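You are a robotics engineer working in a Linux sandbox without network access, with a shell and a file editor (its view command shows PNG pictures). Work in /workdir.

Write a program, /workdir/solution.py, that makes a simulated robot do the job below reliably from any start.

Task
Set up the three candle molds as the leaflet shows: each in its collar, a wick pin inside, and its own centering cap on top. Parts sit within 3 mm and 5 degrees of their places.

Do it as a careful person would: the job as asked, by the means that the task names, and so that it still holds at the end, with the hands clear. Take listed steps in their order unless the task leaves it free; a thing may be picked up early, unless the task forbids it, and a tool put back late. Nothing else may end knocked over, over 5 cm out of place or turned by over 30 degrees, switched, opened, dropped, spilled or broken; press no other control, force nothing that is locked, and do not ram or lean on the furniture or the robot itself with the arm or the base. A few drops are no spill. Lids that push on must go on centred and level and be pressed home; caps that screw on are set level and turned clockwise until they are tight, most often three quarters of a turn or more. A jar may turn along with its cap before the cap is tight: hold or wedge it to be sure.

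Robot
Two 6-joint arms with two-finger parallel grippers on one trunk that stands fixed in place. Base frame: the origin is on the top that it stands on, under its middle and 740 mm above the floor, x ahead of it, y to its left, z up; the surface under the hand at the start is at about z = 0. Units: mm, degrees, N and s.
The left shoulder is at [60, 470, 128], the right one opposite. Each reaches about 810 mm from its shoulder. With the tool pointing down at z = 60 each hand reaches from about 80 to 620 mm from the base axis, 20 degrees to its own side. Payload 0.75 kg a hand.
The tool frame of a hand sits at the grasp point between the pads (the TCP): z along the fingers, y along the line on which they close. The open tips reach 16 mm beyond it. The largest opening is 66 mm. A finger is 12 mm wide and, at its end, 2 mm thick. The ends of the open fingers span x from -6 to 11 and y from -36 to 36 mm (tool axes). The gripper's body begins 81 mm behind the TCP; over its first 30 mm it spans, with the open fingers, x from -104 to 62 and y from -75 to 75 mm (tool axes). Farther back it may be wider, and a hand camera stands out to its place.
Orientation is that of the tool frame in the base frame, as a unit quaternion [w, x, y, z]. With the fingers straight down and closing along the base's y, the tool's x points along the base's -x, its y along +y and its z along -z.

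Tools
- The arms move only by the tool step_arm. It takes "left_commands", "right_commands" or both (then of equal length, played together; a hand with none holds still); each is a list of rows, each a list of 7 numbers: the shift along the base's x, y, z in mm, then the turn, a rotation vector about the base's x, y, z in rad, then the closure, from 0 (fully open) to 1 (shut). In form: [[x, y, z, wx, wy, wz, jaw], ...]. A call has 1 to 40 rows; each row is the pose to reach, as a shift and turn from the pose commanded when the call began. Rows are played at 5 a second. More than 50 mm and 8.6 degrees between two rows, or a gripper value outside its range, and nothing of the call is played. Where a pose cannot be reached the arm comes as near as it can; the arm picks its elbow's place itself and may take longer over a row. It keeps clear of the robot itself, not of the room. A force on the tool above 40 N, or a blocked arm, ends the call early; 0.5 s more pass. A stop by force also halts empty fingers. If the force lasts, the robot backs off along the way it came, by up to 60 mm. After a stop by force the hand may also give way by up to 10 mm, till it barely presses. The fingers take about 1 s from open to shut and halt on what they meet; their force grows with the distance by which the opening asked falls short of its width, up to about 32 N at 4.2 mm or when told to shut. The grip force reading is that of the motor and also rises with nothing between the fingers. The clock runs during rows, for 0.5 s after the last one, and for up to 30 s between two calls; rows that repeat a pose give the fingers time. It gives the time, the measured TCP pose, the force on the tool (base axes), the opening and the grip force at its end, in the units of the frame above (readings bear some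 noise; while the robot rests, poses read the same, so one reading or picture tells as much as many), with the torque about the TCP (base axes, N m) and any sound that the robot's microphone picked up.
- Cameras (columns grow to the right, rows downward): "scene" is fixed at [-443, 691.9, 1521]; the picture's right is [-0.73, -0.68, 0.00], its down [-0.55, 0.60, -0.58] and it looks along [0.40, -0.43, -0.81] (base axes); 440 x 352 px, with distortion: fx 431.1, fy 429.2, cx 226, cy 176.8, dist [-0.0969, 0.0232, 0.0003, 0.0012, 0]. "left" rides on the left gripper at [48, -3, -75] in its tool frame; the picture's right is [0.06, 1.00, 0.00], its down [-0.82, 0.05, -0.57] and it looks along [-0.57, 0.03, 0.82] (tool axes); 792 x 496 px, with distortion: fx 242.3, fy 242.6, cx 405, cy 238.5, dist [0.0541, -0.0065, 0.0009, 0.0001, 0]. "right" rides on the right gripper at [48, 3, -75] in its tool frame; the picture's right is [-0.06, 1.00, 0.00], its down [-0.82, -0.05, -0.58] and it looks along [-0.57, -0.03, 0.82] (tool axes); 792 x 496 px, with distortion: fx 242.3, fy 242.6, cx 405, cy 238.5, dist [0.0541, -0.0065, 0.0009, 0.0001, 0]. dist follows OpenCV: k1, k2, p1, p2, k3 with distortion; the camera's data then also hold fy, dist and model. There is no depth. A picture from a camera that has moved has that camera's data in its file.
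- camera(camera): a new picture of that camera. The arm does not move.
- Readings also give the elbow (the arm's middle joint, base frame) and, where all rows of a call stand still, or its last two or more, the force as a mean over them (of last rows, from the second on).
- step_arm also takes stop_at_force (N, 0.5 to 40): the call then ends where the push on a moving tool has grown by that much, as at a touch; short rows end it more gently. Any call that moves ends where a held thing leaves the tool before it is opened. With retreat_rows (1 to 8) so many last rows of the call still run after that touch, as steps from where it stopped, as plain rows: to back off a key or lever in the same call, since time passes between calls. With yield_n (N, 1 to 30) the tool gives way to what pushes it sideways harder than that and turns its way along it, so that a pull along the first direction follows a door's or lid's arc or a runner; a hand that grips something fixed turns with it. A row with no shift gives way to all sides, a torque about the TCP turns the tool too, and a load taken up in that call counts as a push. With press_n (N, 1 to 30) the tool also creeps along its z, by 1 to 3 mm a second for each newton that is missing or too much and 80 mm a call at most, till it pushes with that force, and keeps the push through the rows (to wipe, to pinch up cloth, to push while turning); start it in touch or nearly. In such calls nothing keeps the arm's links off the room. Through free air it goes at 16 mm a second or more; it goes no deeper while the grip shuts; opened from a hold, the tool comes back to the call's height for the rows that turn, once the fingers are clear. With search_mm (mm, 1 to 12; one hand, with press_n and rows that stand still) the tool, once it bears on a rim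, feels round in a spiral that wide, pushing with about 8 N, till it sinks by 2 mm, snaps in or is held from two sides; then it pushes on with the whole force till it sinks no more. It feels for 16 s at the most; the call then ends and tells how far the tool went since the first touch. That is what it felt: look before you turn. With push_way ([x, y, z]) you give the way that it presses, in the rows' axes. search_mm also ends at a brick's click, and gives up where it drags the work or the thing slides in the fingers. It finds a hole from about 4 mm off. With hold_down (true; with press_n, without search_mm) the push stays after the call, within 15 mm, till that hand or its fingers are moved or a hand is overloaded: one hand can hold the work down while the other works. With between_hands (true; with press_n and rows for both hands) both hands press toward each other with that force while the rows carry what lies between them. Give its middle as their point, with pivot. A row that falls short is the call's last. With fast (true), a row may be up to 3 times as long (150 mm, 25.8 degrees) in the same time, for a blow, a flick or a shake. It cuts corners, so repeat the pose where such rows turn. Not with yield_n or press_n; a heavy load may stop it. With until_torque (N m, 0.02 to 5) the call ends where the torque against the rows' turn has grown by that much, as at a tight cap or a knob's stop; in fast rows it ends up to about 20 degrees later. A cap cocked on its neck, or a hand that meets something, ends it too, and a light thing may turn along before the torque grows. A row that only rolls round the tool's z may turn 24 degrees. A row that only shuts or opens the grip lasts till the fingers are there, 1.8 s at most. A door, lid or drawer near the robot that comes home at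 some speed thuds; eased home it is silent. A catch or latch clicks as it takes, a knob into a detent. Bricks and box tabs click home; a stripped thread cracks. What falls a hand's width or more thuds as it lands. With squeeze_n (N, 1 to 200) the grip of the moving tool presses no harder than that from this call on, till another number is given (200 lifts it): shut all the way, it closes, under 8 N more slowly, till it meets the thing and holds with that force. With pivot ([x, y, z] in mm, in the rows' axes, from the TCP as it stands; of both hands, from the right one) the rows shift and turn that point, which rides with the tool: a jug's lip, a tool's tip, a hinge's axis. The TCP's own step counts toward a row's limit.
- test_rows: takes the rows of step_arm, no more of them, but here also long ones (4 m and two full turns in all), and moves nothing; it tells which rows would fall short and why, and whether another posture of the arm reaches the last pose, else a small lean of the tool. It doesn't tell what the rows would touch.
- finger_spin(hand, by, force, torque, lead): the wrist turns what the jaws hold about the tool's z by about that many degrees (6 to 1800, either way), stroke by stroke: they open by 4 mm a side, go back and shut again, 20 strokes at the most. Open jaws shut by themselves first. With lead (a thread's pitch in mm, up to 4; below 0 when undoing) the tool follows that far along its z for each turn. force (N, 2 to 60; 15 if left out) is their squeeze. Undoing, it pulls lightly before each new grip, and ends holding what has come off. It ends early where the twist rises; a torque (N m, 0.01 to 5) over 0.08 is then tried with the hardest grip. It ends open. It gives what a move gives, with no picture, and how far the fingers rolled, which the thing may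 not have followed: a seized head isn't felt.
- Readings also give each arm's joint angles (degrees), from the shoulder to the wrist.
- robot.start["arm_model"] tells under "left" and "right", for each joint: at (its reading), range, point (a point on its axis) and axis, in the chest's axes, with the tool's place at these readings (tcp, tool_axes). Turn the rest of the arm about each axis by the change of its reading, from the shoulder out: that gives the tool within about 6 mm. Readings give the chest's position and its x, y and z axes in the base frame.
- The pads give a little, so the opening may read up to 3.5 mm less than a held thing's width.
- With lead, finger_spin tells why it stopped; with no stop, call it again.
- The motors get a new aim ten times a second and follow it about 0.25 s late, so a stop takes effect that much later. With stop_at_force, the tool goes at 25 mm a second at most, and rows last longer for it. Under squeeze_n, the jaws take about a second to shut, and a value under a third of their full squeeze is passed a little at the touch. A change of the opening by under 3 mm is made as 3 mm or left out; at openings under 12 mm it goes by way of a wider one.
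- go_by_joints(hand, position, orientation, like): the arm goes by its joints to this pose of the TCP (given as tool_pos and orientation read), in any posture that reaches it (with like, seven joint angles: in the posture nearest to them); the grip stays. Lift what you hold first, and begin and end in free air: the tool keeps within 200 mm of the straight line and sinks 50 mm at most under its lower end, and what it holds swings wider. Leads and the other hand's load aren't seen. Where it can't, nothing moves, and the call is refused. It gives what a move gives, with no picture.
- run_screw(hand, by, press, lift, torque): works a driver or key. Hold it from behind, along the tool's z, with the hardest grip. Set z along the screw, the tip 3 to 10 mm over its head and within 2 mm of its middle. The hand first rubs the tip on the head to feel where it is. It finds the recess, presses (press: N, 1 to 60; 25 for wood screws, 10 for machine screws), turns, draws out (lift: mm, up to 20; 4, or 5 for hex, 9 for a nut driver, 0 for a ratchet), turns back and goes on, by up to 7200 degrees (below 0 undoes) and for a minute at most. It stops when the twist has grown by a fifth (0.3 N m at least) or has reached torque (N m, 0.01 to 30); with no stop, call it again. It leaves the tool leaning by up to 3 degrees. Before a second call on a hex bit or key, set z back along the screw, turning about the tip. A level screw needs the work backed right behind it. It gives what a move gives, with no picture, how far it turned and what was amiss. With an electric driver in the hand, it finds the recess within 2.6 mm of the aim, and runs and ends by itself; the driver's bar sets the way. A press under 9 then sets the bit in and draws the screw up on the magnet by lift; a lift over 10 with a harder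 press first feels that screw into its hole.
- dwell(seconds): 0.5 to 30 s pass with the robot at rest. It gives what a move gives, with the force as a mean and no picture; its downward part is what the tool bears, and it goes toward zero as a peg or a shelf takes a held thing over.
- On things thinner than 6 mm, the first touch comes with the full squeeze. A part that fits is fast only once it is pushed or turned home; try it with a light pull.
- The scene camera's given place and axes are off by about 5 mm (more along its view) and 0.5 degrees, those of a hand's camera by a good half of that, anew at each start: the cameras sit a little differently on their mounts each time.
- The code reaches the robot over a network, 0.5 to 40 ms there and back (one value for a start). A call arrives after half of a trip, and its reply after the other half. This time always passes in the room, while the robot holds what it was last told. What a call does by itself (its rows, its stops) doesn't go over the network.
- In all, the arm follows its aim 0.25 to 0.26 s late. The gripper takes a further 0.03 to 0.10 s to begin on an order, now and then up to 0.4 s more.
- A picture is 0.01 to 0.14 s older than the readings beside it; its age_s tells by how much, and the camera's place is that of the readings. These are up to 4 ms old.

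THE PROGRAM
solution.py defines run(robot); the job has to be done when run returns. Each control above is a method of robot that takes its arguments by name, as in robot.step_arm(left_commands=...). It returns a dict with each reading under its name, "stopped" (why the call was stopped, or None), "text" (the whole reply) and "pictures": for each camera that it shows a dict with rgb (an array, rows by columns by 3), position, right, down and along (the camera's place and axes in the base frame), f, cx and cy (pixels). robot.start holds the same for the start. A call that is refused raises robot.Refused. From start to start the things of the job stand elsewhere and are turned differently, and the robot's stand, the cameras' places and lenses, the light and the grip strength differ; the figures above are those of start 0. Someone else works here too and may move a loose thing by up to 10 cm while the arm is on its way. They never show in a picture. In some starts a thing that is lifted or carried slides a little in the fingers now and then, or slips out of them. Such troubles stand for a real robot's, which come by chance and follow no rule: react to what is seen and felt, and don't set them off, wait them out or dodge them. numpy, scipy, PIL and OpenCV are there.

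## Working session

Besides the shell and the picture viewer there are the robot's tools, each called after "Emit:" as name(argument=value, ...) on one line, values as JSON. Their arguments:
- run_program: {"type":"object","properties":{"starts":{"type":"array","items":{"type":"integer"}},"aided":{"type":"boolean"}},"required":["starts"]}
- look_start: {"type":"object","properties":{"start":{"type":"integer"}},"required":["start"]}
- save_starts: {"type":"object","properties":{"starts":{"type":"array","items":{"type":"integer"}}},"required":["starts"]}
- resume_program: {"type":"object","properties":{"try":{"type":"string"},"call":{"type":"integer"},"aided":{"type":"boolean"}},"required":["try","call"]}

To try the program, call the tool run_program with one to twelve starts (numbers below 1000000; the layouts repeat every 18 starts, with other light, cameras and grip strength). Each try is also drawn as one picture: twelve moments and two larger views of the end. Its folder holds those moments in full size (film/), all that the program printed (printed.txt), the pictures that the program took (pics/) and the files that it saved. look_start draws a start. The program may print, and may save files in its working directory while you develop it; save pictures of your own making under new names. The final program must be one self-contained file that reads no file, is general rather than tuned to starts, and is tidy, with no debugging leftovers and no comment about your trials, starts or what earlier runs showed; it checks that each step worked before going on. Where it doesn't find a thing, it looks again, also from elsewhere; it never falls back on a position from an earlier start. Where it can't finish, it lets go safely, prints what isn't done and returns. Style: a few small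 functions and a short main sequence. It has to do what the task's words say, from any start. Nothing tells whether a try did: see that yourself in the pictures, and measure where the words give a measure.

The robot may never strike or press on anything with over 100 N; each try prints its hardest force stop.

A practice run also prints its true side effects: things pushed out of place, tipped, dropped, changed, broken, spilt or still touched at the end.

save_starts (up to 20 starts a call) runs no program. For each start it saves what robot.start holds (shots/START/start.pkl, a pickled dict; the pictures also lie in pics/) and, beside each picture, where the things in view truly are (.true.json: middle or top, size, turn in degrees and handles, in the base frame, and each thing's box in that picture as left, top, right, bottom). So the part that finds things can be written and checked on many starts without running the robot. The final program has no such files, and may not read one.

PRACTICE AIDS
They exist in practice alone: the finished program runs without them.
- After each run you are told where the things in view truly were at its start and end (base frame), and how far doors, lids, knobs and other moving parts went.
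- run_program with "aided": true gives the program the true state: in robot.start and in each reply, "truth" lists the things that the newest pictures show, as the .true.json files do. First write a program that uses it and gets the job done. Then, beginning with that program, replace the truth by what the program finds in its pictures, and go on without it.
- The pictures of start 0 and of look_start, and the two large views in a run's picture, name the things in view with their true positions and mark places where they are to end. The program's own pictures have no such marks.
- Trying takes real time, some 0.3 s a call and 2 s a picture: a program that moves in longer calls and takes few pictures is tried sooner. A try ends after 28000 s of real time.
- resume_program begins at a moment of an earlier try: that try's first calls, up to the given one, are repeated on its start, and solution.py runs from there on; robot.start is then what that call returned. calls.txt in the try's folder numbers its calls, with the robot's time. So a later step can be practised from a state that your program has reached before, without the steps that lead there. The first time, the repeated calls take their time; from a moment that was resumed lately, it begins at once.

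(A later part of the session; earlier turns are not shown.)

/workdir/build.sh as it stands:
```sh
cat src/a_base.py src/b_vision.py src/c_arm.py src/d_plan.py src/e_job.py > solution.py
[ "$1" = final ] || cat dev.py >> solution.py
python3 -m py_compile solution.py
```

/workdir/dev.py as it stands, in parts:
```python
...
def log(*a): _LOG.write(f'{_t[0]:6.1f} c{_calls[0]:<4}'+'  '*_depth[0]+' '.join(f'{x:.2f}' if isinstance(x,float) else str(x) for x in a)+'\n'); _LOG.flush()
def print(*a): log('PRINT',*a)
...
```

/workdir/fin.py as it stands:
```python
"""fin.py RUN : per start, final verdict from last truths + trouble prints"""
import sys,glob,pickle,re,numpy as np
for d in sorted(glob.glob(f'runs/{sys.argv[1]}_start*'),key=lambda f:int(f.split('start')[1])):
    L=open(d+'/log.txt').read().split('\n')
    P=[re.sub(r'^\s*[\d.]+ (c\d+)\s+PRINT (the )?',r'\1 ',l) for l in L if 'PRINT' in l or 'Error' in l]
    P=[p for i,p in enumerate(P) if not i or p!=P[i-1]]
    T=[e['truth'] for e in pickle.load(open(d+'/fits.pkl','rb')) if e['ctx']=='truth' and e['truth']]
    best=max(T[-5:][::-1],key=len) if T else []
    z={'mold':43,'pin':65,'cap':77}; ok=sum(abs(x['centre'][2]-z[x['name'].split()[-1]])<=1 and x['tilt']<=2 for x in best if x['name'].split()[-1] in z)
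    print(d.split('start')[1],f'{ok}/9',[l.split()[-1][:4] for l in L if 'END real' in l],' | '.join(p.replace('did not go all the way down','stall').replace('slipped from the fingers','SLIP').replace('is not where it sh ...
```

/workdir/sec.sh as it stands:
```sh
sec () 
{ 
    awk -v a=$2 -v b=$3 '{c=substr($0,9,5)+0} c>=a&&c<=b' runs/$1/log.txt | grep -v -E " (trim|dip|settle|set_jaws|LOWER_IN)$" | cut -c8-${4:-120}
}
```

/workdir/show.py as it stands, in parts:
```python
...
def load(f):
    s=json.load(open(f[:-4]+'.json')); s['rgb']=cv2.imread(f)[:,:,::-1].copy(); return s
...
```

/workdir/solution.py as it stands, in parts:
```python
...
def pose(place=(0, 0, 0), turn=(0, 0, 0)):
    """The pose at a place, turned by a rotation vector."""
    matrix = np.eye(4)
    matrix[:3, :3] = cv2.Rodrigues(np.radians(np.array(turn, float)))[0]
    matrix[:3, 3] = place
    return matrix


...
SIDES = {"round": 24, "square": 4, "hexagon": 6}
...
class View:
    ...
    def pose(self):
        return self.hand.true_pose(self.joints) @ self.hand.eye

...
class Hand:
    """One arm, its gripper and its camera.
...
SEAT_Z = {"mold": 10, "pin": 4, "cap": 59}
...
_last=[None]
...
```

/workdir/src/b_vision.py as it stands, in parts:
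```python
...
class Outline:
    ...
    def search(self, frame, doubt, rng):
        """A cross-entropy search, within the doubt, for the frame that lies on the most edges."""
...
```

Emit:
run_program(starts=[95,96,97,98,99,100,101,102,103,104,105,106], aided=true)

```text
start 95: the program ran to its end; ended at 538 s after 335 calls; force stops 0; side effects: none; picture: runs/028_start95/film.png
truly, at the start (base frame, mm): pouring plate middle [160.0, 70.0, 11.0], turned 84.0 degrees; round mold middle [305.0, -146.0, 33.0], turned -47.0 degrees; wick pin middle [322.0, 53.0, 51.0], turned 153.0 degrees; round centering cap middle [358.0, 442.0, 8.0], turned 146.0 degrees; square mold middle [200.0, -324.0, 33.0], turned 72.0 degrees; wick pin middle [410.0, 261.0, 51.0], turned -142.0 degrees; square centering cap middle [368.0, 151.0, 8.0], turned -9.0 degrees; hexagon mold middle [306.0, -341.0, 33.0], turned 13.0 degrees; wick pin middle [435.0, -35.0, 51.0], turned 41.0 degrees; hexagon centering cap middle [215.0, 384.0, 8.0], turned -171.0 degrees; leaflet middle [629.0, -34.0, 133.0], turned -85.0 degrees
truly, at the end (base frame, mm): pouring plate middle [160.0, 70.0, 11.0], turned 84.0 degrees; round mold middle [149.0, -30.0, 43.0], turned -96.0 degrees; wick pin middle [160.0, 70.0, 65.0], turned 114.0 degrees; round centering cap middle [149.0, -30.0, 77.0], turned 24.0 degrees; square mold middle [160.0, 70.0, 43.0], turned -6.0 degrees; wick pin middle [149.0, -30.0, 65.0], turned 123.0 degrees; square centering cap middle [161.0, 70.0, 77.0], turned -97.0 degrees; hexagon mold middle [170.0, 169.0, 43.0], turned 84.0 degrees; wick pin middle [170.0, 169.0, 65.0], turned 50.0 degrees; hexagon centering cap middle [170.0,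 169.0, 77.0], turned 144.0 degrees

start 96: the program ran to its end; ended at 691 s after 371 calls; force stops 0; side effects: none; picture: runs/028_start96/film.png
truly, at the start (base frame, mm): pouring plate middle [202.0, -18.0, 11.0], turned -109.0 degrees; round mold middle [48.0, -212.0, 33.0], turned -141.0 degrees; wick pin middle [370.0, 115.0, 51.0], turned 137.0 degrees; round centering cap middle [299.0, 250.0, 8.0], turned -97.0 degrees; square mold middle [295.0, -320.0, 33.0], turned -1.0 degrees; wick pin middle [110.0, 255.0, 51.0], turned 43.0 degrees; square centering cap middle [375.0, 36.0, 8.0], turned -1.0 degrees; hexagon mold middle [406.0, -378.0, 33.0], turned 42.0 degrees; wick pin middle [411.0, -140.0, 51.0], turned -7.0 degrees; hexagon centering cap middle [430.0, 200.0, 8.0], turned 137.0 degrees; leaflet middle [583.0, -85.0, 133.0], turned -90.0 degrees
truly, at the end (base frame, mm): pouring plate middle [202.0, -18.0, 11.0], turned -109.0 degrees; round mold middle [234.0, 77.0, 43.0], turned -143.0 degrees; wick pin middle [234.0, 77.0, 65.0], turned 89.0 degrees; round centering cap middle [234.0, 77.0, 77.0], turned -153.0 degrees; square mold middle [202.0, -18.0, 43.0], turned 161.0 degrees; wick pin middle [170.0, -113.0, 65.0], turned 38.0 degrees; square centering cap middle [201.0, -18.0, 77.0], turned -19.0 degrees; hexagon mold middle [170.0, -113.0, 43.0], turned 71.0 degrees; wick pin middle [201.0, -18.0, 65.0], turned 20.0 degrees; hexagon centering cap middle [170.0, -113.0, 77.0], turned 71.0 degrees

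start 97: the program ran to its end; ended at 549 s after 323 calls; force stops 0; side effects: none; picture: runs/028_start97/film.png
truly, at the start (base frame, mm): pouring plate middle [141.0, 76.0, 11.0], turned -85.0 degrees; round mold middle [316.0, -260.0, 33.0], turned 111.0 degrees; wick pin middle [289.0, 129.0, 51.0], turned -144.0 degrees; round centering cap middle [294.0, 459.0, 8.0], turned 97.0 degrees; square mold middle [501.0, -170.0, 33.0], turned 178.0 degrees; wick pin middle [261.0, 252.0, 51.0], turned 113.0 degrees; square centering cap middle [435.0, 131.0, 8.0], turned -142.0 degrees; hexagon mold middle [313.0, -120.0, 33.0], turned 135.0 degrees; wick pin middle [276.0, -37.0, 51.0], turned 78.0 degrees; hexagon centering cap middle [261.0, 360.0, 8.0], turned 63.0 degrees; leaflet middle [618.0, 90.0, 133.0], turned -90.0 degrees
truly, at the end (base frame, mm): pouring plate middle [141.0, 76.0, 11.0], turned -85.0 degrees; round mold middle [131.0, 176.0, 43.0], turned -126.0 degrees; wick pin middle [140.0, 76.0, 65.0], turned -96.0 degrees; round centering cap middle [131.0, 176.0, 77.0], turned -40.0 degrees; square mold middle [140.0, 76.0, 43.0], turned -85.0 degrees; wick pin middle [131.0, 176.0, 65.0], turned 28.0 degrees; square centering cap middle [140.0, 76.0, 77.0], turned -175.0 degrees; hexagon mold middle [150.0, -24.0, 43.0], turned 155.0 degrees; wick pin middle [150.0, -24.0, 65.0], turned 127.0 degrees; hexagon centering cap middle [150.0, -24.0, 77.0], turned 35.0 degrees

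start 98: the program ran to its end; ended at 601 s after 359 calls; force stops 0; side effects: none; picture: runs/028_start98/film.png
truly, at the start (base frame, mm): pouring plate middle [307.0, -70.0, 11.0], turned -91.0 degrees; round mold middle [101.0, -5.0, 33.0], turned -85.0 degrees; wick pin middle [459.0, 70.0, 51.0], turned 98.0 degrees; round centering cap middle [310.0, 171.0, 8.0], turned 45.0 degrees; square mold middle [183.0, -197.0, 33.0], turned 38.0 degrees; wick pin middle [191.0, 55.0, 51.0], turned -132.0 degrees; square centering cap middle [139.0, 283.0, 8.0], turned -165.0 degrees; hexagon mold middle [480.0, -238.0, 33.0], turned 12.0 degrees; wick pin middle [415.0, -57.0, 51.0], turned 8.0 degrees; hexagon centering cap middle [418.0, 201.0, 8.0], turned -166.0 degrees; leaflet middle [686.0, -14.0, 133.0], turned -91.0 degrees
truly, at the end (base frame, mm): pouring plate middle [307.0, -70.0, 11.0], turned -91.0 degrees; round mold middle [310.0, 30.0, 43.0], turned -72.0 degrees; wick pin middle [305.0, -171.0, 65.0], turned 96.0 degrees; round centering cap middle [310.0, 30.0, 77.0], turned 29.0 degrees; square mold middle [307.0, -70.0, 43.0], turned -2.0 degrees; square centering cap middle [308.0, -70.0, 77.0], turned 88.0 degrees; hexagon mold middle [305.0, -170.0, 43.0], turned 29.0 degrees; wick pin middle [307.0, -70.0, 65.0], turned 35.0 degrees; hexagon centering cap middle [305.0, -171.0, 77.0], turned -151.0 degrees

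start 99: the program ran to its end; ended at 558 s after 342 calls; force stops 0; side effects: none; picture: runs/028_start99/film.png
truly, at the start (base frame, mm): pouring plate middle [247.0, -13.0, 11.0], turned 88.0 degrees; round mold middle [332.0, 190.0, 33.0], turned -117.0 degrees; wick pin middle [0.0, -217.0, 51.0], turned -154.0 degrees; round centering cap middle [-6.0, -329.0, 8.0], turned -96.0 degrees; square mold middle [294.0, 382.0, 33.0], turned -82.0 degrees; wick pin middle [152.0, -10.0, 51.0], turned -5.0 degrees; square centering cap middle [205.0, -476.0, 8.0], turned 162.0 degrees; hexagon mold middle [60.0, 306.0, 33.0], turned -127.0 degrees; hexagon centering cap middle [344.0, -339.0, 8.0], turned 99.0 degrees
truly, at the end (base frame, mm): pouring plate middle [247.0, -13.0, 11.0], turned 88.0 degrees; round mold middle [244.0, -113.0, 43.0], turned -137.0 degrees; wick pin middle [244.0, -113.0, 65.0], turned 173.0 degrees; round centering cap middle [244.0, -113.0, 77.0], turned -137.0 degrees; square mold middle [248.0, -13.0, 43.0], turned -92.0 degrees; wick pin middle [248.0, -12.0, 65.0], turned 56.0 degrees; square centering cap middle [247.0, -13.0, 77.0], turned -92.0 degrees; hexagon mold middle [250.0, 87.0, 43.0], turned -92.0 degrees; wick pin middle [250.0, 87.0, 65.0], turned -76.0 degrees; hexagon centering cap middle [250.0, 87.0, 77.0], turned 148.0 degrees

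start 100: the program ran to its end; ended at 622 s after 375 calls; force stops 0; side effects: none; picture: runs/028_start100/film.png
truly, at the start (base frame, mm): pouring plate middle [184.0, 71.0, 11.0], turned 66.0 degrees; round mold middle [354.0, -391.0, 33.0], turned 154.0 degrees; wick pin middle [183.0, 313.0, 51.0], turned 37.0 degrees; round centering cap middle [408.0, -68.0, 8.0], turned -137.0 degrees; square mold middle [222.0, -366.0, 33.0], turned -162.0 degrees; wick pin middle [206.0, -191.0, 51.0], turned 125.0 degrees; square centering cap middle [454.0, 191.0, 8.0], turned 162.0 degrees; hexagon mold middle [412.0, -165.0, 33.0], turned -128.0 degrees; wick pin middle [432.0, -294.0, 51.0], turned 157.0 degrees; hexagon centering cap middle [343.0, 305.0, 8.0], turned -131.0 degrees; leaflet middle [668.0, 6.0, 133.0], turned -92.0 degrees
truly, at the end (base frame, mm): pouring plate middle [184.0, 71.0, 11.0], turned 66.0 degrees; round mold middle [143.0, -20.0, 43.0], turned 159.0 degrees; wick pin middle [184.0, 72.0, 65.0], turned 58.0 degrees; round centering cap middle [143.0, -20.0, 77.0], turned -103.0 degrees; square mold middle [184.0, 71.0, 43.0], turned -115.0 degrees; wick pin middle [225.0, 163.0, 65.0], turned 160.0 degrees; square centering cap middle [184.0, 71.0, 77.0], turned 155.0 degrees; hexagon mold middle [225.0, 163.0, 43.0], turned -114.0 degrees; hexagon centering cap middle [225.0, 163.0, 77.0], turned -174.0 degrees

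start 101: the program ran to its end; ended at 624 s after 372 calls; force stops 0; side effects: none; picture: runs/028_start101/film.png
truly, at the start (base frame, mm): pouring plate middle [148.0, -159.0, 11.0], turned -160.0 degrees; round mold middle [267.0, -573.0, 33.0], turned 2.0 degrees; wick pin middle [202.0, 25.0, 51.0], turned -138.0 degrees; round centering cap middle [407.0, 39.0, 8.0], turned 127.0 degrees; square mold middle [312.0, -434.0, 33.0], turned -131.0 degrees; wick pin middle [421.0, 160.0, 51.0], turned 126.0 degrees; square centering cap middle [275.0, 236.0, 8.0], turned -82.0 degrees; hexagon mold middle [397.0, -359.0, 33.0], turned 58.0 degrees; wick pin middle [350.0, -255.0, 51.0], turned 107.0 degrees; hexagon centering cap middle [175.0, 158.0, 8.0], turned 28.0 degrees; leaflet middle [636.0, -238.0, 133.0], turned -88.0 degrees
truly, at the end (base frame, mm): pouring plate middle [148.0, -159.0, 11.0], turned -160.0 degrees; round mold middle [243.0, -124.0, 43.0], turned 130.0 degrees; wick pin middle [243.0, -124.0, 65.0], turned -177.0 degrees; round centering cap middle [243.0, -124.0, 77.0], turned 107.0 degrees; square mold middle [148.0, -158.0, 43.0], turned -70.0 degrees; square centering cap middle [149.0, -158.0, 77.0], turned -160.0 degrees; hexagon mold middle [54.0, -192.0, 43.0], turned 140.0 degrees; wick pin middle [148.0, -158.0, 65.0], turned 113.0 degrees; hexagon centering cap middle [54.0, -192.0, 77.0], turned -40.0 degrees

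start 102: the program ran to its end; ended at 511 s after 319 calls; force stops 0; side effects: none; picture: runs/028_start102/film.png
truly, at the start (base frame, mm): pouring plate middle [247.0, 60.0, 11.0], turned -171.0 degrees; round mold middle [75.0, -157.0, 33.0], turned 51.0 degrees; wick pin middle [299.0, 477.0, 51.0], turned 25.0 degrees; round centering cap middle [308.0, 348.0, 8.0], turned 3.0 degrees; square mold middle [294.0, -60.0, 33.0], turned -173.0 degrees; wick pin middle [284.0, 256.0, 51.0], turned -59.0 degrees; square centering cap middle [68.0, 201.0, 8.0], turned -48.0 degrees; hexagon mold middle [189.0, -100.0, 33.0], turned 30.0 degrees; wick pin middle [214.0, -270.0, 51.0], turned -21.0 degrees; hexagon centering cap middle [184.0, 359.0, 8.0], turned 177.0 degrees; leaflet middle [561.0, 97.0, 133.0], turned -98.0 degrees
truly, at the end (base frame, mm): pouring plate middle [247.0, 60.0, 11.0], turned -171.0 degrees; round mold middle [345.0, 75.0, 43.0], turned 31.0 degrees; wick pin middle [246.0, 60.0, 65.0], turned 17.0 degrees; round centering cap middle [345.0, 75.0, 77.0], turned -51.0 degrees; square mold middle [246.0, 60.0, 43.0], turned -81.0 degrees; wick pin middle [345.0, 75.0, 65.0], turned -108.0 degrees; square centering cap middle [246.0, 60.0, 77.0], turned 9.0 degrees; hexagon mold middle [147.0, 45.0, 43.0], turned 9.0 degrees; wick pin middle [147.0, 44.0, 65.0], turned 3.0 degrees; hexagon centering cap middle [147.0, 44.0, 77.0], turned -171.0 degrees

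start 103: the program ran to its end; ended at 535 s after 344 calls; force stops 0; side effects: none; picture: runs/028_start103/film.png
truly, at the start (base frame, mm): pouring plate middle [289.0, -43.0, 11.0], turned -87.0 degrees; round mold middle [149.0, -251.0, 33.0], turned 101.0 degrees; wick pin middle [295.0, 398.0, 51.0], turned -54.0 degrees; round centering cap middle [443.0, 202.0, 8.0], turned 94.0 degrees; square mold middle [148.0, -41.0, 33.0], turned 108.0 degrees; wick pin middle [178.0, 102.0, 51.0], turned 23.0 degrees; square centering cap middle [335.0, 182.0, 8.0], turned -57.0 degrees; hexagon mold middle [427.0, -224.0, 33.0], turned -18.0 degrees; wick pin middle [192.0, -410.0, 51.0], turned 150.0 degrees; hexagon centering cap middle [201.0, 259.0, 8.0], turned -16.0 degrees; leaflet middle [650.0, 22.0, 133.0], turned -73.0 degrees
truly, at the end (base frame, mm): pouring plate middle [289.0, -43.0, 11.0], turned -87.0 degrees; round mold middle [284.0, 56.0, 43.0], turned 90.0 degrees; round centering cap middle [284.0, 56.0, 77.0], turned 33.0 degrees; square mold middle [290.0, -43.0, 43.0], turned 3.0 degrees; wick pin middle [294.0, -143.0, 65.0], turned 56.0 degrees; square centering cap middle [290.0, -43.0, 77.0], turned -87.0 degrees; hexagon mold middle [294.0, -144.0, 43.0], turned -27.0 degrees; wick pin middle [290.0, -43.0, 65.0], turned 138.0 degrees; hexagon centering cap middle [295.0, -144.0, 77.0], turned -27.0 degrees

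start 104: the program ran to its end; ended at 594 s after 335 calls; force stops 0; side effects: none; picture: runs/028_start104/film.png
truly, at the start (base frame, mm): pouring plate middle [244.0, -69.0, 11.0], turned 96.0 degrees; round mold middle [249.0, -499.0, 33.0], turned -79.0 degrees; wick pin middle [493.0, 115.0, 51.0], turned 2.0 degrees; round centering cap middle [130.0, 328.0, 8.0], turned 130.0 degrees; square mold middle [66.0, -153.0, 33.0], turned -107.0 degrees; wick pin middle [401.0, -79.0, 51.0], turned 165.0 degrees; square centering cap middle [349.0, 188.0, 8.0], turned -82.0 degrees; hexagon mold middle [271.0, -278.0, 33.0], turned -180.0 degrees; wick pin middle [57.0, -272.0, 51.0], turned -92.0 degrees; hexagon centering cap middle [154.0, 223.0, 8.0], turned 80.0 degrees; leaflet middle [615.0, -185.0, 133.0], turned -101.0 degrees
truly, at the end (base frame, mm): pouring plate middle [244.0, -69.0, 11.0], turned 96.0 degrees; round mold middle [254.0, -168.0, 43.0], turned -24.0 degrees; wick pin middle [233.0, 31.0, 65.0], turned -51.0 degrees; round centering cap middle [254.0, -168.0, 77.0], turned -69.0 degrees; square mold middle [244.0, -69.0, 43.0], turned -174.0 degrees; wick pin middle [254.0, -169.0, 65.0], turned -159.0 degrees; square centering cap middle [245.0, -69.0, 77.0], turned -84.0 degrees; hexagon mold middle [233.0, 31.0, 43.0], turned 156.0 degrees; wick pin middle [244.0, -70.0, 65.0], turned -87.0 degrees; hexagon centering cap middle [233.0, 32.0, 77.0], turned 36.0 degrees

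start 105: the program ran to its end; ended at 560 s after 335 calls; force stops 0; side effects: none; picture: runs/028_start105/film.png
truly, at the start (base frame, mm): pouring plate middle [254.0, 63.0, 11.0], turned -83.0 degrees; round mold middle [445.0, -208.0, 33.0], turned 64.0 degrees; wick pin middle [471.0, 252.0, 51.0], turned 65.0 degrees; round centering cap middle [493.0, 373.0, 8.0], turned 56.0 degrees; square mold middle [133.0, -290.0, 33.0], turned 55.0 degrees; wick pin middle [294.0, 337.0, 51.0], turned -37.0 degrees; square centering cap middle [199.0, 322.0, 8.0], turned 32.0 degrees; hexagon mold middle [393.0, -39.0, 33.0], turned -106.0 degrees; wick pin middle [217.0, -274.0, 51.0], turned -175.0 degrees; hexagon centering cap middle [337.0, 435.0, 8.0], turned 133.0 degrees; leaflet middle [663.0, 16.0, 133.0], turned -97.0 degrees
truly, at the end (base frame, mm): pouring plate middle [254.0, 63.0, 11.0], turned -83.0 degrees; round mold middle [243.0, 163.0, 43.0], turned 179.0 degrees; wick pin middle [253.0, 64.0, 65.0], turned 86.0 degrees; round centering cap middle [243.0, 163.0, 77.0], turned 81.0 degrees; square mold middle [254.0, 64.0, 43.0], turned 97.0 degrees; wick pin middle [242.0, 163.0, 65.0], turned -2.0 degrees; square centering cap middle [253.0, 63.0, 77.0], turned 97.0 degrees; hexagon mold middle [266.0, -36.0, 43.0], turned -143.0 degrees; hexagon centering cap middle [267.0, -36.0, 77.0], turned 37.0 degrees

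start 106: the program ran to its end; ended at 702 s after 402 calls; force stops 0; side effects: none; picture: runs/028_start106/film.png
truly, at the start (base frame, mm): pouring plate middle [250.0, 121.0, 11.0], turned 84.0 degrees; round mold middle [243.0, -143.0, 33.0], turned 17.0 degrees; wick pin middle [460.0, 362.0, 51.0], turned -171.0 degrees; round centering cap middle [443.0, 232.0, 8.0], turned 44.0 degrees; square mold middle [209.0, -309.0, 33.0], turned -42.0 degrees; wick pin middle [288.0, 346.0, 51.0], turned 19.0 degrees; square centering cap middle [456.0, 137.0, 8.0], turned -92.0 degrees; hexagon mold middle [323.0, -266.0, 33.0], turned -86.0 degrees; wick pin middle [467.0, -282.0, 51.0], turned 118.0 degrees; hexagon centering cap middle [92.0, 323.0, 8.0], turned 29.0 degrees; leaflet middle [674.0, -43.0, 133.0], turned -98.0 degrees
truly, at the end (base frame, mm): pouring plate middle [250.0, 121.0, 11.0], turned 84.0 degrees; round mold middle [239.0, 21.0, 43.0], turned -28.0 degrees; wick pin middle [250.0, 121.0, 65.0], turned -178.0 degrees; round centering cap middle [239.0, 21.0, 77.0], turned -21.0 degrees; square mold middle [250.0, 121.0, 43.0], turned -6.0 degrees; square centering cap middle [250.0, 121.0, 77.0], turned -96.0 degrees; hexagon mold middle [261.0, 221.0, 43.0], turned 24.0 degrees; wick pin middle [261.0, 221.0, 65.0], turned 173.0 degrees; hexagon centering cap middle [261.0, 220.0, 77.0], turned 24.0 degrees
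```

```bash
cd /workdir; python3 fin.py 028; for f in runs/028*/log.txt; do awk '/dip ->/{d=$(NF-2)" F"$NF} /wiggle/{w=1;b=d} /dip ->/&&w{print FILENAME,$2,b,"=>",d; w=0}' $f; done | cut -c10-
```

```text
95 9/9 ['582.'] c335 DONE
96 9/9 ['758.'] c64 round mold stall | c258 square cap GONE | c371 DONE
97 9/9 ['598.'] c323 DONE
98 9/9 ['634.'] c359 DONE
99 9/9 ['652.'] c174 pin did not go in | c287 square cap does not sit right | c342 DONE
100 9/9 ['642.'] c47 round mold GONE | c375 DONE
101 9/9 ['663.'] c372 DONE
102 9/9 ['590.'] c319 DONE
103 9/9 ['606.'] c344 DONE
104 9/9 ['682.'] c45 round mold GONE | c335 DONE
105 9/9 ['620.'] c335 DONE
106 9/9 ['755.'] c67 round mold stall | c126 hexagon mold GONE | c402 DONE
start100/log.txt c113 10.68 F9.40 => 4.52 F10.80
start102/log.txt c250 8.11 F9.10 => 5.00 F9.10
start103/log.txt c244 7.32 F7.40 => 3.78 F8.20
start105/log.txt c84 8.90 F7.30 => 4.68 F11.60
start105/log.txt c145 10.28 F5.60 => 3.37 F9.50
start106/log.txt c67 7.07 F6.90 => 6.97 F13.40
start106/log.txt c333 8.47 F10.20 => 4.85 F12.60
start96/log.txt c64 15.88 F5.50 => 14.59 F8.10
start96/log.txt c250 7.80 F8.10 => 3.85 F10.00
start96/log.txt c348 9.22 F7.50 => 5.31 F10.00
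start97/log.txt c119 11.56 F6.90 => 4.54 F12.10
```

```bash
cd /workdir; . ./sec.sh; sec 028_start99 280 300 120 | grep -v "TROUBLE" | cut -c1-100 | head -30; sec 028_start96 50 66 120 | grep -v "TROUBLE" | cut -c1-100 | head -30
```

```text
c280     . [-0.3 -0.2 -5.1 -0.1  0.1  0.1] F 1.40 w 53.90
c281     . [-0.2  0.2 -6.1  0.1  0.1  0.1] F 5.80 w 53.90
c282     . [-0.2  0.2 -6.1 -0.1  0.1  0.1] F 4.70 w 53.90
c283     . [-0.2 -0.3 -6.3 -0.4  0.2 -0. ] F 7.50 w 53.90
c283     dip -> 4.68 F 7.50
c283     -> (51s)
c287   [pic 59 right ] 
c287   CONFIRM square cap square
c287     fit plate   q 0.65 [-0.1  0.1  0.3  0.   0.1  0. ]
c287     fit square mold  square q 0.00 [ 0. -0. -0. -0.  0. -0.]
c287     fit square cap  square q 0.60 [ 0.2 -0.2  0.3  0.5  0.1 -0.1]
c287     fit pin  square q 0.40 [-0.1 -2.1  0.1  0.4 -0.1 -0. ]
c287     -> None (0s)
c287 PRINT the square cap does not sit right
c287 FREE left None
c287 FREE right None
c287 SEARCH square cap [245.3 -15.3  65.2]
c289   [pic 60 right ] 
c291   [pic 61 right ] 
c293   [pic 62 right ] 
c295   [pic 63 right ] 
c297   [pic 64 right ] 
c299   [pic 65 right ] 
c299   CONFIRM square cap square
c299     fit plate   q 0.49 [ 0.2 -0.6 -0.7  0.1 -0.  -0. ]
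c299     fit square mold  square q 0.21 [-0.3  1.  -0.2  0.  -0.   0.2]
c299     fit square cap  square q 0.52 [ 1.  -1.3  0.1  0.   1.1 -0.1]
c299     fit pin  square q 0.51 [-0.2 -0.2 -0.1  0.1 -0.1  0. ]
c299     fit plate   q 0.49 [-0.1  0.6  0.5  0.   0.2  0.2]
c299     fit square mold  square q 0.23 [ 0.5  0.3  0.2 -0.   0.   0. ]
c52    [pic 21 right ] 
c52    fit round mold held  q 0.48 [-0.5 -0.9  0.1  0.5  0.7 -0.6]
c52    fit round mold held  q 0.44 [-0.  -0.1  0.9  0.2  0.  -0.2]
c52    -> width 46.00 (20s)
c52  INSERT right round mold round
c54      [pic 22 right ] 
c54      fit round mold held  q 0.53 [ 0.1 -0.1 -0.2 -0.1 -0.  -0.5]
c54      fit round mold held  q 0.53 [-0.  -0.   0.1  0.   0.  -0.3]
c54      fit plate   q 0.69 [ 0.1  0.2 -1.4  0.   0.  -0.2]
c56      settled [ 0.6 -0.1 -0.3 -0.2 -0.1 -0.1]
c57      . [ 1.5  2.1  6.8  0.8 -0.3  0. ] F -0.90 w 46.00
c58      . [ 1.6  1.8  2.9  0.4 -0.2  0. ] F -1.00 w 46.00
c59      . [ 1.8  2.7  2.4  0.5 -0.1  0. ] F 1.40 w 46.00
c60      . [ 1.9  2.7  1.2  0.5 -0.1 -0.1] F 0.80 w 46.00
c61      . [ 1.9  2.9  0.9  0.6  0.  -0.1] F 3.90 w 46.00
c62      . [ 2.   2.7  0.9  0.4 -0.   0.2] F 5.50 w 46.00
c62      dip -> 15.88 F 5.50
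c62      wiggle
c63      . [ 2.   2.7 -0.3  0.3 -0.1  0.8] F 4.10 w 46.00
c64      . [ 2.1  2.9 -0.4  0.3 -0.1  0.4] F 8.10 w 45.80
c64      dip -> 14.59 F 8.10
c64    PRINT the round mold did not go all the way down
c66      [pic 23 right ] 
c66      fit round mold held  q 0.44 [ 0.5 -1.   1.5  0.  -1.  -0.2]
c66      fit round mold held  q 0.55 [-0.   0.  -0.1 -0.1  0.   0.3]
c66      fit plate   q 0.70 [-0.  -0.  -0.2  0.1 -0.1  0.1]
```

```bash
cd /workdir; grep -n -A14 "c56 .*settled" runs/028_start96/log.txt | cut -c1-110; python3 - <<'E'
import glob,re,numpy as np
np.set_printoptions(suppress=True,precision=1)
R={}
for f in glob.glob('runs/02[78]_start*/log.txt'):
    kind=None; st=None
    for l in open(f):
        m=re.search(r'INSERT \w+ (?:\w+ )?(mold|pin|cap) ',l)
        if m: kind=m.group(1)
        if l.rstrip().endswith(' trim'): st='trim'; n=0
        elif st=='trim' and l.rstrip().endswith(' dip'): st='dip'; last=None
        m=re.search(r'\. \[(.*)\] F',l)
        if m:
            v=np.array(m.group(1).split(),float)
            if st=='trim': n+=1
            if st=='dip':
                if v[2]<1.6: R.setdefault(kind,[]).append((np.hypot(*v[:2]),n)); st=None
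for k,v in R.items(): v=np.array(v); print(k,len(v),np.percentile(v[:,0],(50,75,90,97,100)),np.bincount(v[:,1].astype(int)))
E
```

```text
46: 118.9 c56      settled [ 0.6 -0.1 -0.3 -0.2 -0.1 -0.1]
47- 118.9 c56      trim
48- 118.9 c56      dip
49- 119.7 c57      . [ 1.5  2.1  6.8  0.8 -0.3  0. ] F -0.90 w 46.00
50- 120.4 c58      . [ 1.6  1.8  2.9  0.4 -0.2  0. ] F -1.00 w 46.00
51- 121.1 c59      . [ 1.8  2.7  2.4  0.5 -0.1  0. ] F 1.40 w 46.00
52- 121.9 c60      . [ 1.9  2.7  1.2  0.5 -0.1 -0.1] F 0.80 w 46.00
53- 122.6 c61      . [ 1.9  2.9  0.9  0.6  0.  -0.1] F 3.90 w 46.00
54- 123.3 c62      . [ 2.   2.7  0.9  0.4 -0.   0.2] F 5.50 w 46.00
55- 123.3 c62      dip -> 15.88 F 5.50
56- 123.3 c62      wiggle
57- 126.5 c63      . [ 2.   2.7 -0.3  0.3 -0.1  0.8] F 4.10 w 46.00
58- 126.5 c63      dip
59- 127.2 c64      . [ 2.1  2.9 -0.4  0.3 -0.1  0.4] F 8.10 w 45.80
60- 127.2 c64      dip -> 14.59 F 8.10
mold 81 [0.9 1.4 2.  3.6 5.2] [31 21 15  9  3  1  0  1]
pin 75 [0.7 1.  1.5 2.6 3.4] [ 9 12 13 18 13  6  2  0  1  1]
cap 82 [0.8 1.1 1.4 1.7 1.8] [37 32  7  3  2  0  1]
```

```bash
cd /workdir; cat > tmp/exp_drop4.py <<'E'

_rng=np.random.default_rng(_K); _todo={(k,list(SIDES)[int(_rng.integers(3))]) for k in SEAT_Z}; _ins=insert; _data=[]; _loc=locate; _lk=Hand.look; _armed=[None]; _cl=Hand.call
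def _lk2(self):
    v=_lk(self); v.truth=_last[0]; return v
Hand.look=_lk2
def locate(V,part,near,known):
    _data.append(dict(part=(part.kind,part.shape),last=pose(near),shots=[dict(n=v.n,cam=v.pose,eye=v.hand.eye,opening=v.opening,truth=v.truth) for v in V],known=[(t.kind,t.shape,t.pose,t.seat) for t in known]))
    _pk.dump(_data,open('drops.pkl','wb')); return _loc(V,part,near,known)
def _cl2(self,control,aim,**k):
    key=self.name+'_commands'
    if _armed[0] is self and self.load and key in k and len(k[key])>6:
        _armed[0]=None; rows=k[key]; i=int(min(len(rows),37)*_rng.uniform(.1,1)**.6); jaw=max(0,1-(self.opening+12)/66)
        rows=rows[:i]+[r[:6]+[jaw] for r in (rows+[rows[-1]]*3)[i:i+3]]
        def ctl(**_):
            r=dict(control(**{key:rows})); r['stopped']='forced'; r['text']+='\nforced slip: left the tool'; return r
        return _cl(self,ctl,aim)
    return _cl(self,control,aim,**k)
Hand.call=_cl2
def insert(bench,hand,shape):
    if (hand.load.kind,shape) in _todo: _todo.discard((hand.load.kind,shape)); _armed[0]=hand
    return _ins(bench,hand,shape)
E
sh build.sh; cat tmp/exp_drop4.py >> solution.py; python3 -m py_compile solution.py
```

```text
(no output)
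```

Emit:
run_program(starts=[107,108,109,110,111,112,113,114,115,116,117,118], aided=true)

```text
start 107: the program ran to its end; ended at 852 s after 419 calls; force stops 0; side effects: none; picture: runs/029_start107/film.png
truly, at the start (base frame, mm): pouring plate middle [248.0, -99.0, 11.0], turned -86.0 degrees; round mold middle [292.0, -333.0, 33.0], turned -65.0 degrees; wick pin middle [402.0, -166.0, 51.0], turned 47.0 degrees; round centering cap middle [147.0, 153.0, 8.0], turned -95.0 degrees; square mold middle [400.0, -408.0, 33.0], turned 92.0 degrees; wick pin middle [319.0, 192.0, 51.0], turned 76.0 degrees; square centering cap middle [240.0, 184.0, 8.0], turned -28.0 degrees; hexagon mold middle [431.0, -81.0, 33.0], turned 170.0 degrees; wick pin middle [119.0, -192.0, 51.0], turned 175.0 degrees; hexagon centering cap middle [116.0, 279.0, 8.0], turned -140.0 degrees; leaflet middle [627.0, -123.0, 133.0], turned -82.0 degrees
truly, at the end (base frame, mm): pouring plate middle [248.0, -99.0, 11.0], turned -86.0 degrees; round mold middle [240.0, 1.0, 43.0], turned 41.0 degrees; wick pin middle [247.0, -99.0, 65.0], turned 18.0 degrees; round centering cap middle [240.0, 1.0, 77.0], turned 34.0 degrees; square mold middle [248.0, -99.0, 43.0], turned 94.0 degrees; wick pin middle [240.0, 1.0, 65.0], turned 109.0 degrees; square centering cap middle [247.0, -99.0, 77.0], turned -86.0 degrees; hexagon mold middle [255.0, -199.0, 43.0], turned 154.0 degrees; wick pin middle [256.0, -199.0, 65.0], turned -151.0 degrees; hexagon centering cap middle [234.0, -46.0, 36.0], turned 52.0 degrees

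start 108: the program ran to its end; ended at 766 s after 417 calls; force stops 0; side effects: none; picture: runs/029_start108/film.png
truly, at the start (base frame, mm): pouring plate middle [245.0, -71.0, 11.0], turned 69.0 degrees; round mold middle [465.0, -242.0, 33.0], turned 82.0 degrees; wick pin middle [407.0, 372.0, 51.0], turned 5.0 degrees; round centering cap middle [481.0, 235.0, 8.0], turned 58.0 degrees; square mold middle [121.0, -277.0, 33.0], turned 176.0 degrees; wick pin middle [453.0, -106.0, 51.0], turned 159.0 degrees; square centering cap middle [473.0, 38.0, 8.0], turned -9.0 degrees; hexagon mold middle [348.0, -363.0, 33.0], turned 68.0 degrees; wick pin middle [321.0, -460.0, 51.0], turned 102.0 degrees; hexagon centering cap middle [207.0, 287.0, 8.0], turned -151.0 degrees; leaflet middle [678.0, -87.0, 133.0], turned -87.0 degrees
truly, at the end (base frame, mm): pouring plate middle [245.0, -71.0, 11.0], turned 69.0 degrees; round mold middle [209.0, -164.0, 43.0], turned 2.0 degrees; wick pin middle [280.0, 23.0, 65.0], turned 23.0 degrees; round centering cap middle [209.0, -164.0, 77.0], turned -20.0 degrees; square mold middle [246.0, -71.0, 43.0], turned 159.0 degrees; wick pin middle [246.0, -71.0, 65.0], turned 106.0 degrees; square centering cap middle [246.0, -70.0, 77.0], turned -21.0 degrees; hexagon mold middle [281.0, 22.0, 43.0], turned 129.0 degrees; wick pin middle [210.0, -163.0, 65.0], turned 172.0 degrees; hexagon centering cap middle [281.0, 22.0, 77.0], turned -171.0 degrees

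start 109: the program ran to its end; ended at 990 s after 525 calls; force stops 0; side effects: none; picture: runs/029_start109/film.png
truly, at the start (base frame, mm): pouring plate middle [240.0, -35.0, 11.0], turned -99.0 degrees; round mold middle [433.0, -184.0, 33.0], turned -48.0 degrees; wick pin middle [410.0, -3.0, 51.0], turned -151.0 degrees; round centering cap middle [301.0, 190.0, 8.0], turned -90.0 degrees; square mold middle [286.0, -274.0, 33.0], turned -5.0 degrees; wick pin middle [113.0, 351.0, 51.0], turned -124.0 degrees; square centering cap middle [190.0, 214.0, 8.0], turned -108.0 degrees; hexagon mold middle [397.0, -91.0, 33.0], turned 144.0 degrees; wick pin middle [119.0, 85.0, 51.0], turned 92.0 degrees; hexagon centering cap middle [424.0, 162.0, 8.0], turned -9.0 degrees; leaflet middle [620.0, -107.0, 133.0], turned -100.0 degrees
truly, at the end (base frame, mm): pouring plate middle [240.0, -35.0, 11.0], turned -99.0 degrees; round mold middle [255.0, 63.0, 43.0], turned -75.0 degrees; round centering cap middle [255.0, 63.0, 77.0], turned 156.0 degrees; square mold middle [240.0, -35.0, 43.0], turned -99.0 degrees; wick pin middle [239.0, -34.0, 65.0], turned 14.0 degrees; square centering cap middle [239.0, -34.0, 77.0], turned 171.0 degrees; hexagon mold middle [224.0, -134.0, 43.0], turned 141.0 degrees; wick pin middle [255.0, 63.0, 65.0], turned 68.0 degrees; hexagon centering cap middle [224.0, -134.0, 77.0], turned 21.0 degrees

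start 110: the program ran to its end; ended at 843 s after 458 calls; force stops 0; side effects: none; picture: runs/029_start110/film.png
truly, at the start (base frame, mm): pouring plate middle [306.0, 58.0, 11.0], turned -89.0 degrees; round mold middle [340.0, -349.0, 33.0], turned 130.0 degrees; wick pin middle [176.0, 188.0, 51.0], turned 164.0 degrees; round centering cap middle [218.0, 313.0, 8.0], turned -155.0 degrees; square mold middle [419.0, -57.0, 33.0], turned -130.0 degrees; wick pin middle [311.0, 419.0, 51.0], turned -117.0 degrees; square centering cap middle [119.0, 41.0, 8.0], turned 160.0 degrees; hexagon mold middle [299.0, -212.0, 33.0], turned 172.0 degrees; wick pin middle [210.0, -152.0, 51.0], turned 174.0 degrees; hexagon centering cap middle [412.0, 312.0, 8.0], turned 137.0 degrees; leaflet middle [638.0, 41.0, 133.0], turned -70.0 degrees
truly, at the end (base frame, mm): pouring plate middle [306.0, 58.0, 11.0], turned -89.0 degrees; round mold middle [305.0, 158.0, 43.0], turned -126.0 degrees; wick pin middle [307.0, 59.0, 65.0], turned 135.0 degrees; round centering cap middle [305.0, 157.0, 77.0], turned -104.0 degrees; square mold middle [306.0, 58.0, 43.0], turned 91.0 degrees; wick pin middle [305.0, 158.0, 65.0], turned -102.0 degrees; square centering cap middle [306.0, 58.0, 77.0], turned -179.0 degrees; hexagon mold middle [307.0, -42.0, 43.0], turned 151.0 degrees; hexagon centering cap middle [307.0, -42.0, 77.0], turned 91.0 degrees

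start 111: the program ran to its end; ended at 235 s after 107 calls; force stops 0; side effects: none; picture: runs/029_start111/film.png
truly, at the start (base frame, mm): pouring plate middle [304.0, 71.0, 11.0], turned 84.0 degrees; round mold middle [295.0, -428.0, 33.0], turned 129.0 degrees; wick pin middle [140.0, 208.0, 51.0], turned 88.0 degrees; round centering cap middle [466.0, 268.0, 8.0], turned 67.0 degrees; square mold middle [441.0, -41.0, 33.0], turned 126.0 degrees; wick pin middle [433.0, 63.0, 51.0], turned -43.0 degrees; square centering cap middle [239.0, 487.0, 8.0], turned 99.0 degrees; hexagon mold middle [234.0, -341.0, 33.0], turned 58.0 degrees; wick pin middle [175.0, 24.0, 51.0], turned -6.0 degrees; hexagon centering cap middle [110.0, 311.0, 8.0], turned -20.0 degrees; leaflet middle [628.0, -112.0, 133.0], turned -93.0 degrees
truly, at the end (base frame, mm): pouring plate middle [304.0, 71.0, 11.0], turned 84.0 degrees; round mold middle [292.0, -29.0, 43.0], turned 144.0 degrees; wick pin middle [140.0, 208.0, 51.0], turned 88.0 degrees; round centering cap middle [466.0, 268.0, 8.0], turned 67.0 degrees; square mold middle [412.0, 36.0, 25.0], turned -144.0 degrees; wick pin middle [447.0, 71.0, 51.0], turned -54.0 degrees; square centering cap middle [239.0, 487.0, 8.0], turned 99.0 degrees; hexagon mold middle [234.0, -341.0, 33.0], turned 58.0 degrees; wick pin middle [175.0, 24.0, 51.0], turned -6.0 degrees; hexagon centering cap middle [110.0, 311.0, 8.0], turned -20.0 degrees

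start 112: the program ran to its end; ended at 895 s after 476 calls; force stops 0; side effects: none; picture: runs/029_start112/film.png
truly, at the start (base frame, mm): pouring plate middle [215.0, -23.0, 11.0], turned -131.0 degrees; round mold middle [251.0, -446.0, 33.0], turned 141.0 degrees; wick pin middle [494.0, 133.0, 51.0], turned 104.0 degrees; round centering cap middle [307.0, 266.0, 8.0], turned -141.0 degrees; square mold middle [401.0, -276.0, 33.0], turned 54.0 degrees; wick pin middle [144.0, 203.0, 51.0], turned 130.0 degrees; square centering cap middle [424.0, 301.0, 8.0], turned -98.0 degrees; hexagon mold middle [423.0, -83.0, 33.0], turned -97.0 degrees; wick pin middle [408.0, 86.0, 51.0], turned 132.0 degrees; hexagon centering cap middle [179.0, 335.0, 8.0], turned 57.0 degrees; leaflet middle [670.0, 61.0, 133.0], turned -79.0 degrees
truly, at the end (base frame, mm): pouring plate middle [215.0, -23.0, 11.0], turned -131.0 degrees; round mold middle [281.0, 53.0, 43.0], turned 110.0 degrees; wick pin middle [150.0, -98.0, 65.0], turned 47.0 degrees; round centering cap middle [282.0, 53.0, 77.0], turned 153.0 degrees; square mold middle [216.0, -23.0, 43.0], turned 139.0 degrees; square centering cap middle [216.0, -23.0, 77.0], turned 139.0 degrees; hexagon mold middle [150.0, -98.0, 43.0], turned -11.0 degrees; wick pin middle [216.0, -23.0, 65.0], turned 60.0 degrees; hexagon centering cap middle [150.0, -98.0, 77.0], turned 49.0 degrees

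start 113: the program ran to its end; ended at 895 s after 376 calls; force stops 0; side effects: none; picture: runs/029_start113/film.png
truly, at the start (base frame, mm): pouring plate middle [160.0, 70.0, 11.0], turned 84.0 degrees; round mold middle [305.0, -146.0, 33.0], turned -47.0 degrees; wick pin middle [322.0, 53.0, 51.0], turned 153.0 degrees; round centering cap middle [358.0, 442.0, 8.0], turned 146.0 degrees; wick pin middle [410.0, 261.0, 51.0], turned -142.0 degrees; square centering cap middle [368.0, 151.0, 8.0], turned -9.0 degrees; hexagon mold middle [306.0, -341.0, 33.0], turned 13.0 degrees; wick pin middle [435.0, -35.0, 51.0], turned 41.0 degrees; hexagon centering cap middle [215.0, 384.0, 8.0], turned -171.0 degrees; leaflet middle [629.0, -34.0, 133.0], turned -85.0 degrees
truly, at the end (base frame, mm): pouring plate middle [160.0, 70.0, 11.0], turned 84.0 degrees; round mold middle [149.0, -30.0, 43.0], turned -142.0 degrees; wick pin middle [149.0, -29.0, 65.0], turned 101.0 degrees; round centering cap middle [358.0, 442.0, 8.0], turned 146.0 degrees; square mold middle [159.0, 69.0, 43.0], turned -6.0 degrees; wick pin middle [138.0, 21.0, 61.0], turned 17.0 degrees; square centering cap middle [368.0, 151.0, 8.0], turned -9.0 degrees; hexagon mold middle [170.0, 169.0, 43.0], turned -36.0 degrees; wick pin middle [159.0, 69.0, 65.0], turned 80.0 degrees; hexagon centering cap middle [215.0, 384.0, 8.0], turned -171.0 degrees

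start 114: the program ran to its end; ended at 1308 s after 574 calls; force stops 0; side effects: none; picture: runs/029_start114/film.png
truly, at the start (base frame, mm): pouring plate middle [202.0, -18.0, 11.0], turned -109.0 degrees; round mold middle [48.0, -212.0, 33.0], turned -141.0 degrees; wick pin middle [370.0, 115.0, 51.0], turned 137.0 degrees; round centering cap middle [299.0, 250.0, 8.0], turned -97.0 degrees; square mold middle [295.0, -320.0, 33.0], turned -1.0 degrees; wick pin middle [110.0, 255.0, 51.0], turned 43.0 degrees; square centering cap middle [375.0, 36.0, 8.0], turned -1.0 degrees; hexagon mold middle [406.0, -378.0, 33.0], turned 42.0 degrees; wick pin middle [411.0, -140.0, 51.0], turned -7.0 degrees; hexagon centering cap middle [430.0, 200.0, 8.0], turned 137.0 degrees; leaflet middle [583.0, -85.0, 133.0], turned -90.0 degrees
truly, at the end (base frame, mm): pouring plate middle [202.0, -18.0, 11.0], turned -109.0 degrees; round mold middle [234.0, 77.0, 43.0], turned 157.0 degrees; wick pin middle [170.0, -112.0, 65.0], turned 132.0 degrees; round centering cap middle [234.0, 77.0, 77.0], turned -169.0 degrees; square mold middle [202.0, -18.0, 43.0], turned 161.0 degrees; wick pin middle [234.0, 77.0, 65.0], turned 40.0 degrees; square centering cap middle [202.0, -19.0, 77.0], turned -19.0 degrees; hexagon mold middle [170.0, -112.0, 43.0], turned 71.0 degrees; wick pin middle [202.0, -18.0, 65.0], turned 22.0 degrees; hexagon centering cap middle [170.0, -112.0, 77.0], turned 131.0 degrees

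start 115: the program ran to its end; ended at 752 s after 397 calls; force stops 0; side effects: none; picture: runs/029_start115/film.png
truly, at the start (base frame, mm): pouring plate middle [141.0, 76.0, 11.0], turned -85.0 degrees; round mold middle [316.0, -260.0, 33.0], turned 111.0 degrees; wick pin middle [289.0, 129.0, 51.0], turned -144.0 degrees; round centering cap middle [294.0, 459.0, 8.0], turned 97.0 degrees; square mold middle [501.0, -170.0, 33.0], turned 178.0 degrees; wick pin middle [261.0, 252.0, 51.0], turned 113.0 degrees; square centering cap middle [435.0, 131.0, 8.0], turned -142.0 degrees; hexagon mold middle [313.0, -120.0, 33.0], turned 135.0 degrees; wick pin middle [276.0, -37.0, 51.0], turned 78.0 degrees; hexagon centering cap middle [261.0, 360.0, 8.0], turned 63.0 degrees; leaflet middle [618.0, 90.0, 133.0], turned -90.0 degrees
truly, at the end (base frame, mm): pouring plate middle [141.0, 76.0, 11.0], turned -85.0 degrees; round mold middle [131.0, 176.0, 43.0], turned 144.0 degrees; wick pin middle [141.0, 76.0, 65.0], turned -94.0 degrees; round centering cap middle [131.0, 176.0, 77.0], turned -10.0 degrees; square mold middle [141.0, 76.0, 43.0], turned -84.0 degrees; wick pin middle [131.0, 176.0, 65.0], turned 99.0 degrees; square centering cap middle [141.0, 76.0, 77.0], turned -174.0 degrees; hexagon mold middle [150.0, -24.0, 43.0], turned 155.0 degrees; wick pin middle [151.0, -24.0, 65.0], turned 117.0 degrees; hexagon centering cap middle [151.0, -24.0, 77.0], turned 35.0 degrees

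start 116: the program ran to its end; ended at 867 s after 446 calls; force stops 0; side effects: none; picture: runs/029_start116/film.png
truly, at the start (base frame, mm): pouring plate middle [307.0, -70.0, 11.0], turned -91.0 degrees; round mold middle [101.0, -5.0, 33.0], turned -85.0 degrees; wick pin middle [459.0, 70.0, 51.0], turned 98.0 degrees; round centering cap middle [310.0, 171.0, 8.0], turned 45.0 degrees; square mold middle [183.0, -197.0, 33.0], turned 38.0 degrees; wick pin middle [191.0, 55.0, 51.0], turned -132.0 degrees; square centering cap middle [139.0, 283.0, 8.0], turned -165.0 degrees; hexagon mold middle [480.0, -238.0, 33.0], turned 12.0 degrees; wick pin middle [415.0, -57.0, 51.0], turned 8.0 degrees; hexagon centering cap middle [418.0, 201.0, 8.0], turned -166.0 degrees; leaflet middle [686.0, -14.0, 133.0], turned -91.0 degrees
truly, at the end (base frame, mm): pouring plate middle [307.0, -70.0, 11.0], turned -91.0 degrees; round mold middle [309.0, 30.0, 43.0], turned -70.0 degrees; wick pin middle [305.0, -171.0, 65.0], turned 95.0 degrees; round centering cap middle [309.0, 30.0, 77.0], turned 14.0 degrees; square mold middle [307.0, -69.0, 43.0], turned -2.0 degrees; square centering cap middle [307.0, -69.0, 77.0], turned 178.0 degrees; hexagon mold middle [305.0, -170.0, 43.0], turned 29.0 degrees; hexagon centering cap middle [304.0, -170.0, 77.0], turned -151.0 degrees

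start 117: the program ran to its end; ended at 686 s after 386 calls; force stops 0; side effects: none; picture: runs/029_start117/film.png
truly, at the start (base frame, mm): pouring plate middle [247.0, -13.0, 11.0], turned 88.0 degrees; round mold middle [332.0, 191.0, 33.0], turned -117.0 degrees; wick pin middle [0.0, -217.0, 51.0], turned -154.0 degrees; round centering cap middle [-6.0, -329.0, 8.0], turned -96.0 degrees; square mold middle [293.0, 382.0, 33.0], turned -82.0 degrees; wick pin middle [152.0, -10.0, 51.0], turned -5.0 degrees; square centering cap middle [205.0, -476.0, 8.0], turned 162.0 degrees; hexagon mold middle [60.0, 306.0, 33.0], turned -127.0 degrees; wick pin middle [120.0, 162.0, 51.0], turned -130.0 degrees; hexagon centering cap middle [344.0, -339.0, 8.0], turned 99.0 degrees
truly, at the end (base frame, mm): pouring plate middle [247.0, -13.0, 11.0], turned 88.0 degrees; round mold middle [244.0, -113.0, 43.0], turned 168.0 degrees; wick pin middle [244.0, -113.0, 65.0], turned 127.0 degrees; round centering cap middle [244.0, -113.0, 77.0], turned -17.0 degrees; square mold middle [247.0, -13.0, 43.0], turned -92.0 degrees; wick pin middle [248.0, -13.0, 65.0], turned 50.0 degrees; square centering cap middle [248.0, -14.0, 77.0], turned -92.0 degrees; hexagon mold middle [251.0, 87.0, 43.0], turned -92.0 degrees; wick pin middle [251.0, 87.0, 65.0], turned -86.0 degrees; hexagon centering cap middle [251.0, 87.0, 77.0], turned 148.0 degrees

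start 118: the program ran to its end; ended at 786 s after 436 calls; force stops 0; side effects: none; picture: runs/029_start118/film.png
truly, at the start (base frame, mm): pouring plate middle [184.0, 71.0, 11.0], turned 66.0 degrees; round mold middle [354.0, -390.0, 33.0], turned 154.0 degrees; round centering cap middle [408.0, -68.0, 8.0], turned -137.0 degrees; square mold middle [222.0, -366.0, 33.0], turned -162.0 degrees; wick pin middle [206.0, -191.0, 51.0], turned 125.0 degrees; square centering cap middle [454.0, 191.0, 8.0], turned 162.0 degrees; hexagon mold middle [412.0, -165.0, 33.0], turned -128.0 degrees; wick pin middle [432.0, -294.0, 51.0], turned 157.0 degrees; hexagon centering cap middle [343.0, 306.0, 8.0], turned -131.0 degrees; leaflet middle [668.0, 6.0, 133.0], turned -91.0 degrees
truly, at the end (base frame, mm): pouring plate middle [184.0, 71.0, 11.0], turned 66.0 degrees; round mold middle [143.0, -20.0, 43.0], turned -123.0 degrees; round centering cap middle [143.0, -20.0, 77.0], turned -96.0 degrees; square mold middle [184.0, 71.0, 43.0], turned 66.0 degrees; wick pin middle [183.0, 71.0, 65.0], turned 147.0 degrees; square centering cap middle [184.0, 71.0, 77.0], turned -24.0 degrees; hexagon mold middle [225.0, 163.0, 43.0], turned -114.0 degrees; wick pin middle [225.0, 163.0, 65.0], turned -157.0 degrees; hexagon centering cap middle [225.0, 163.0, 77.0], turned -174.0 degrees
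```

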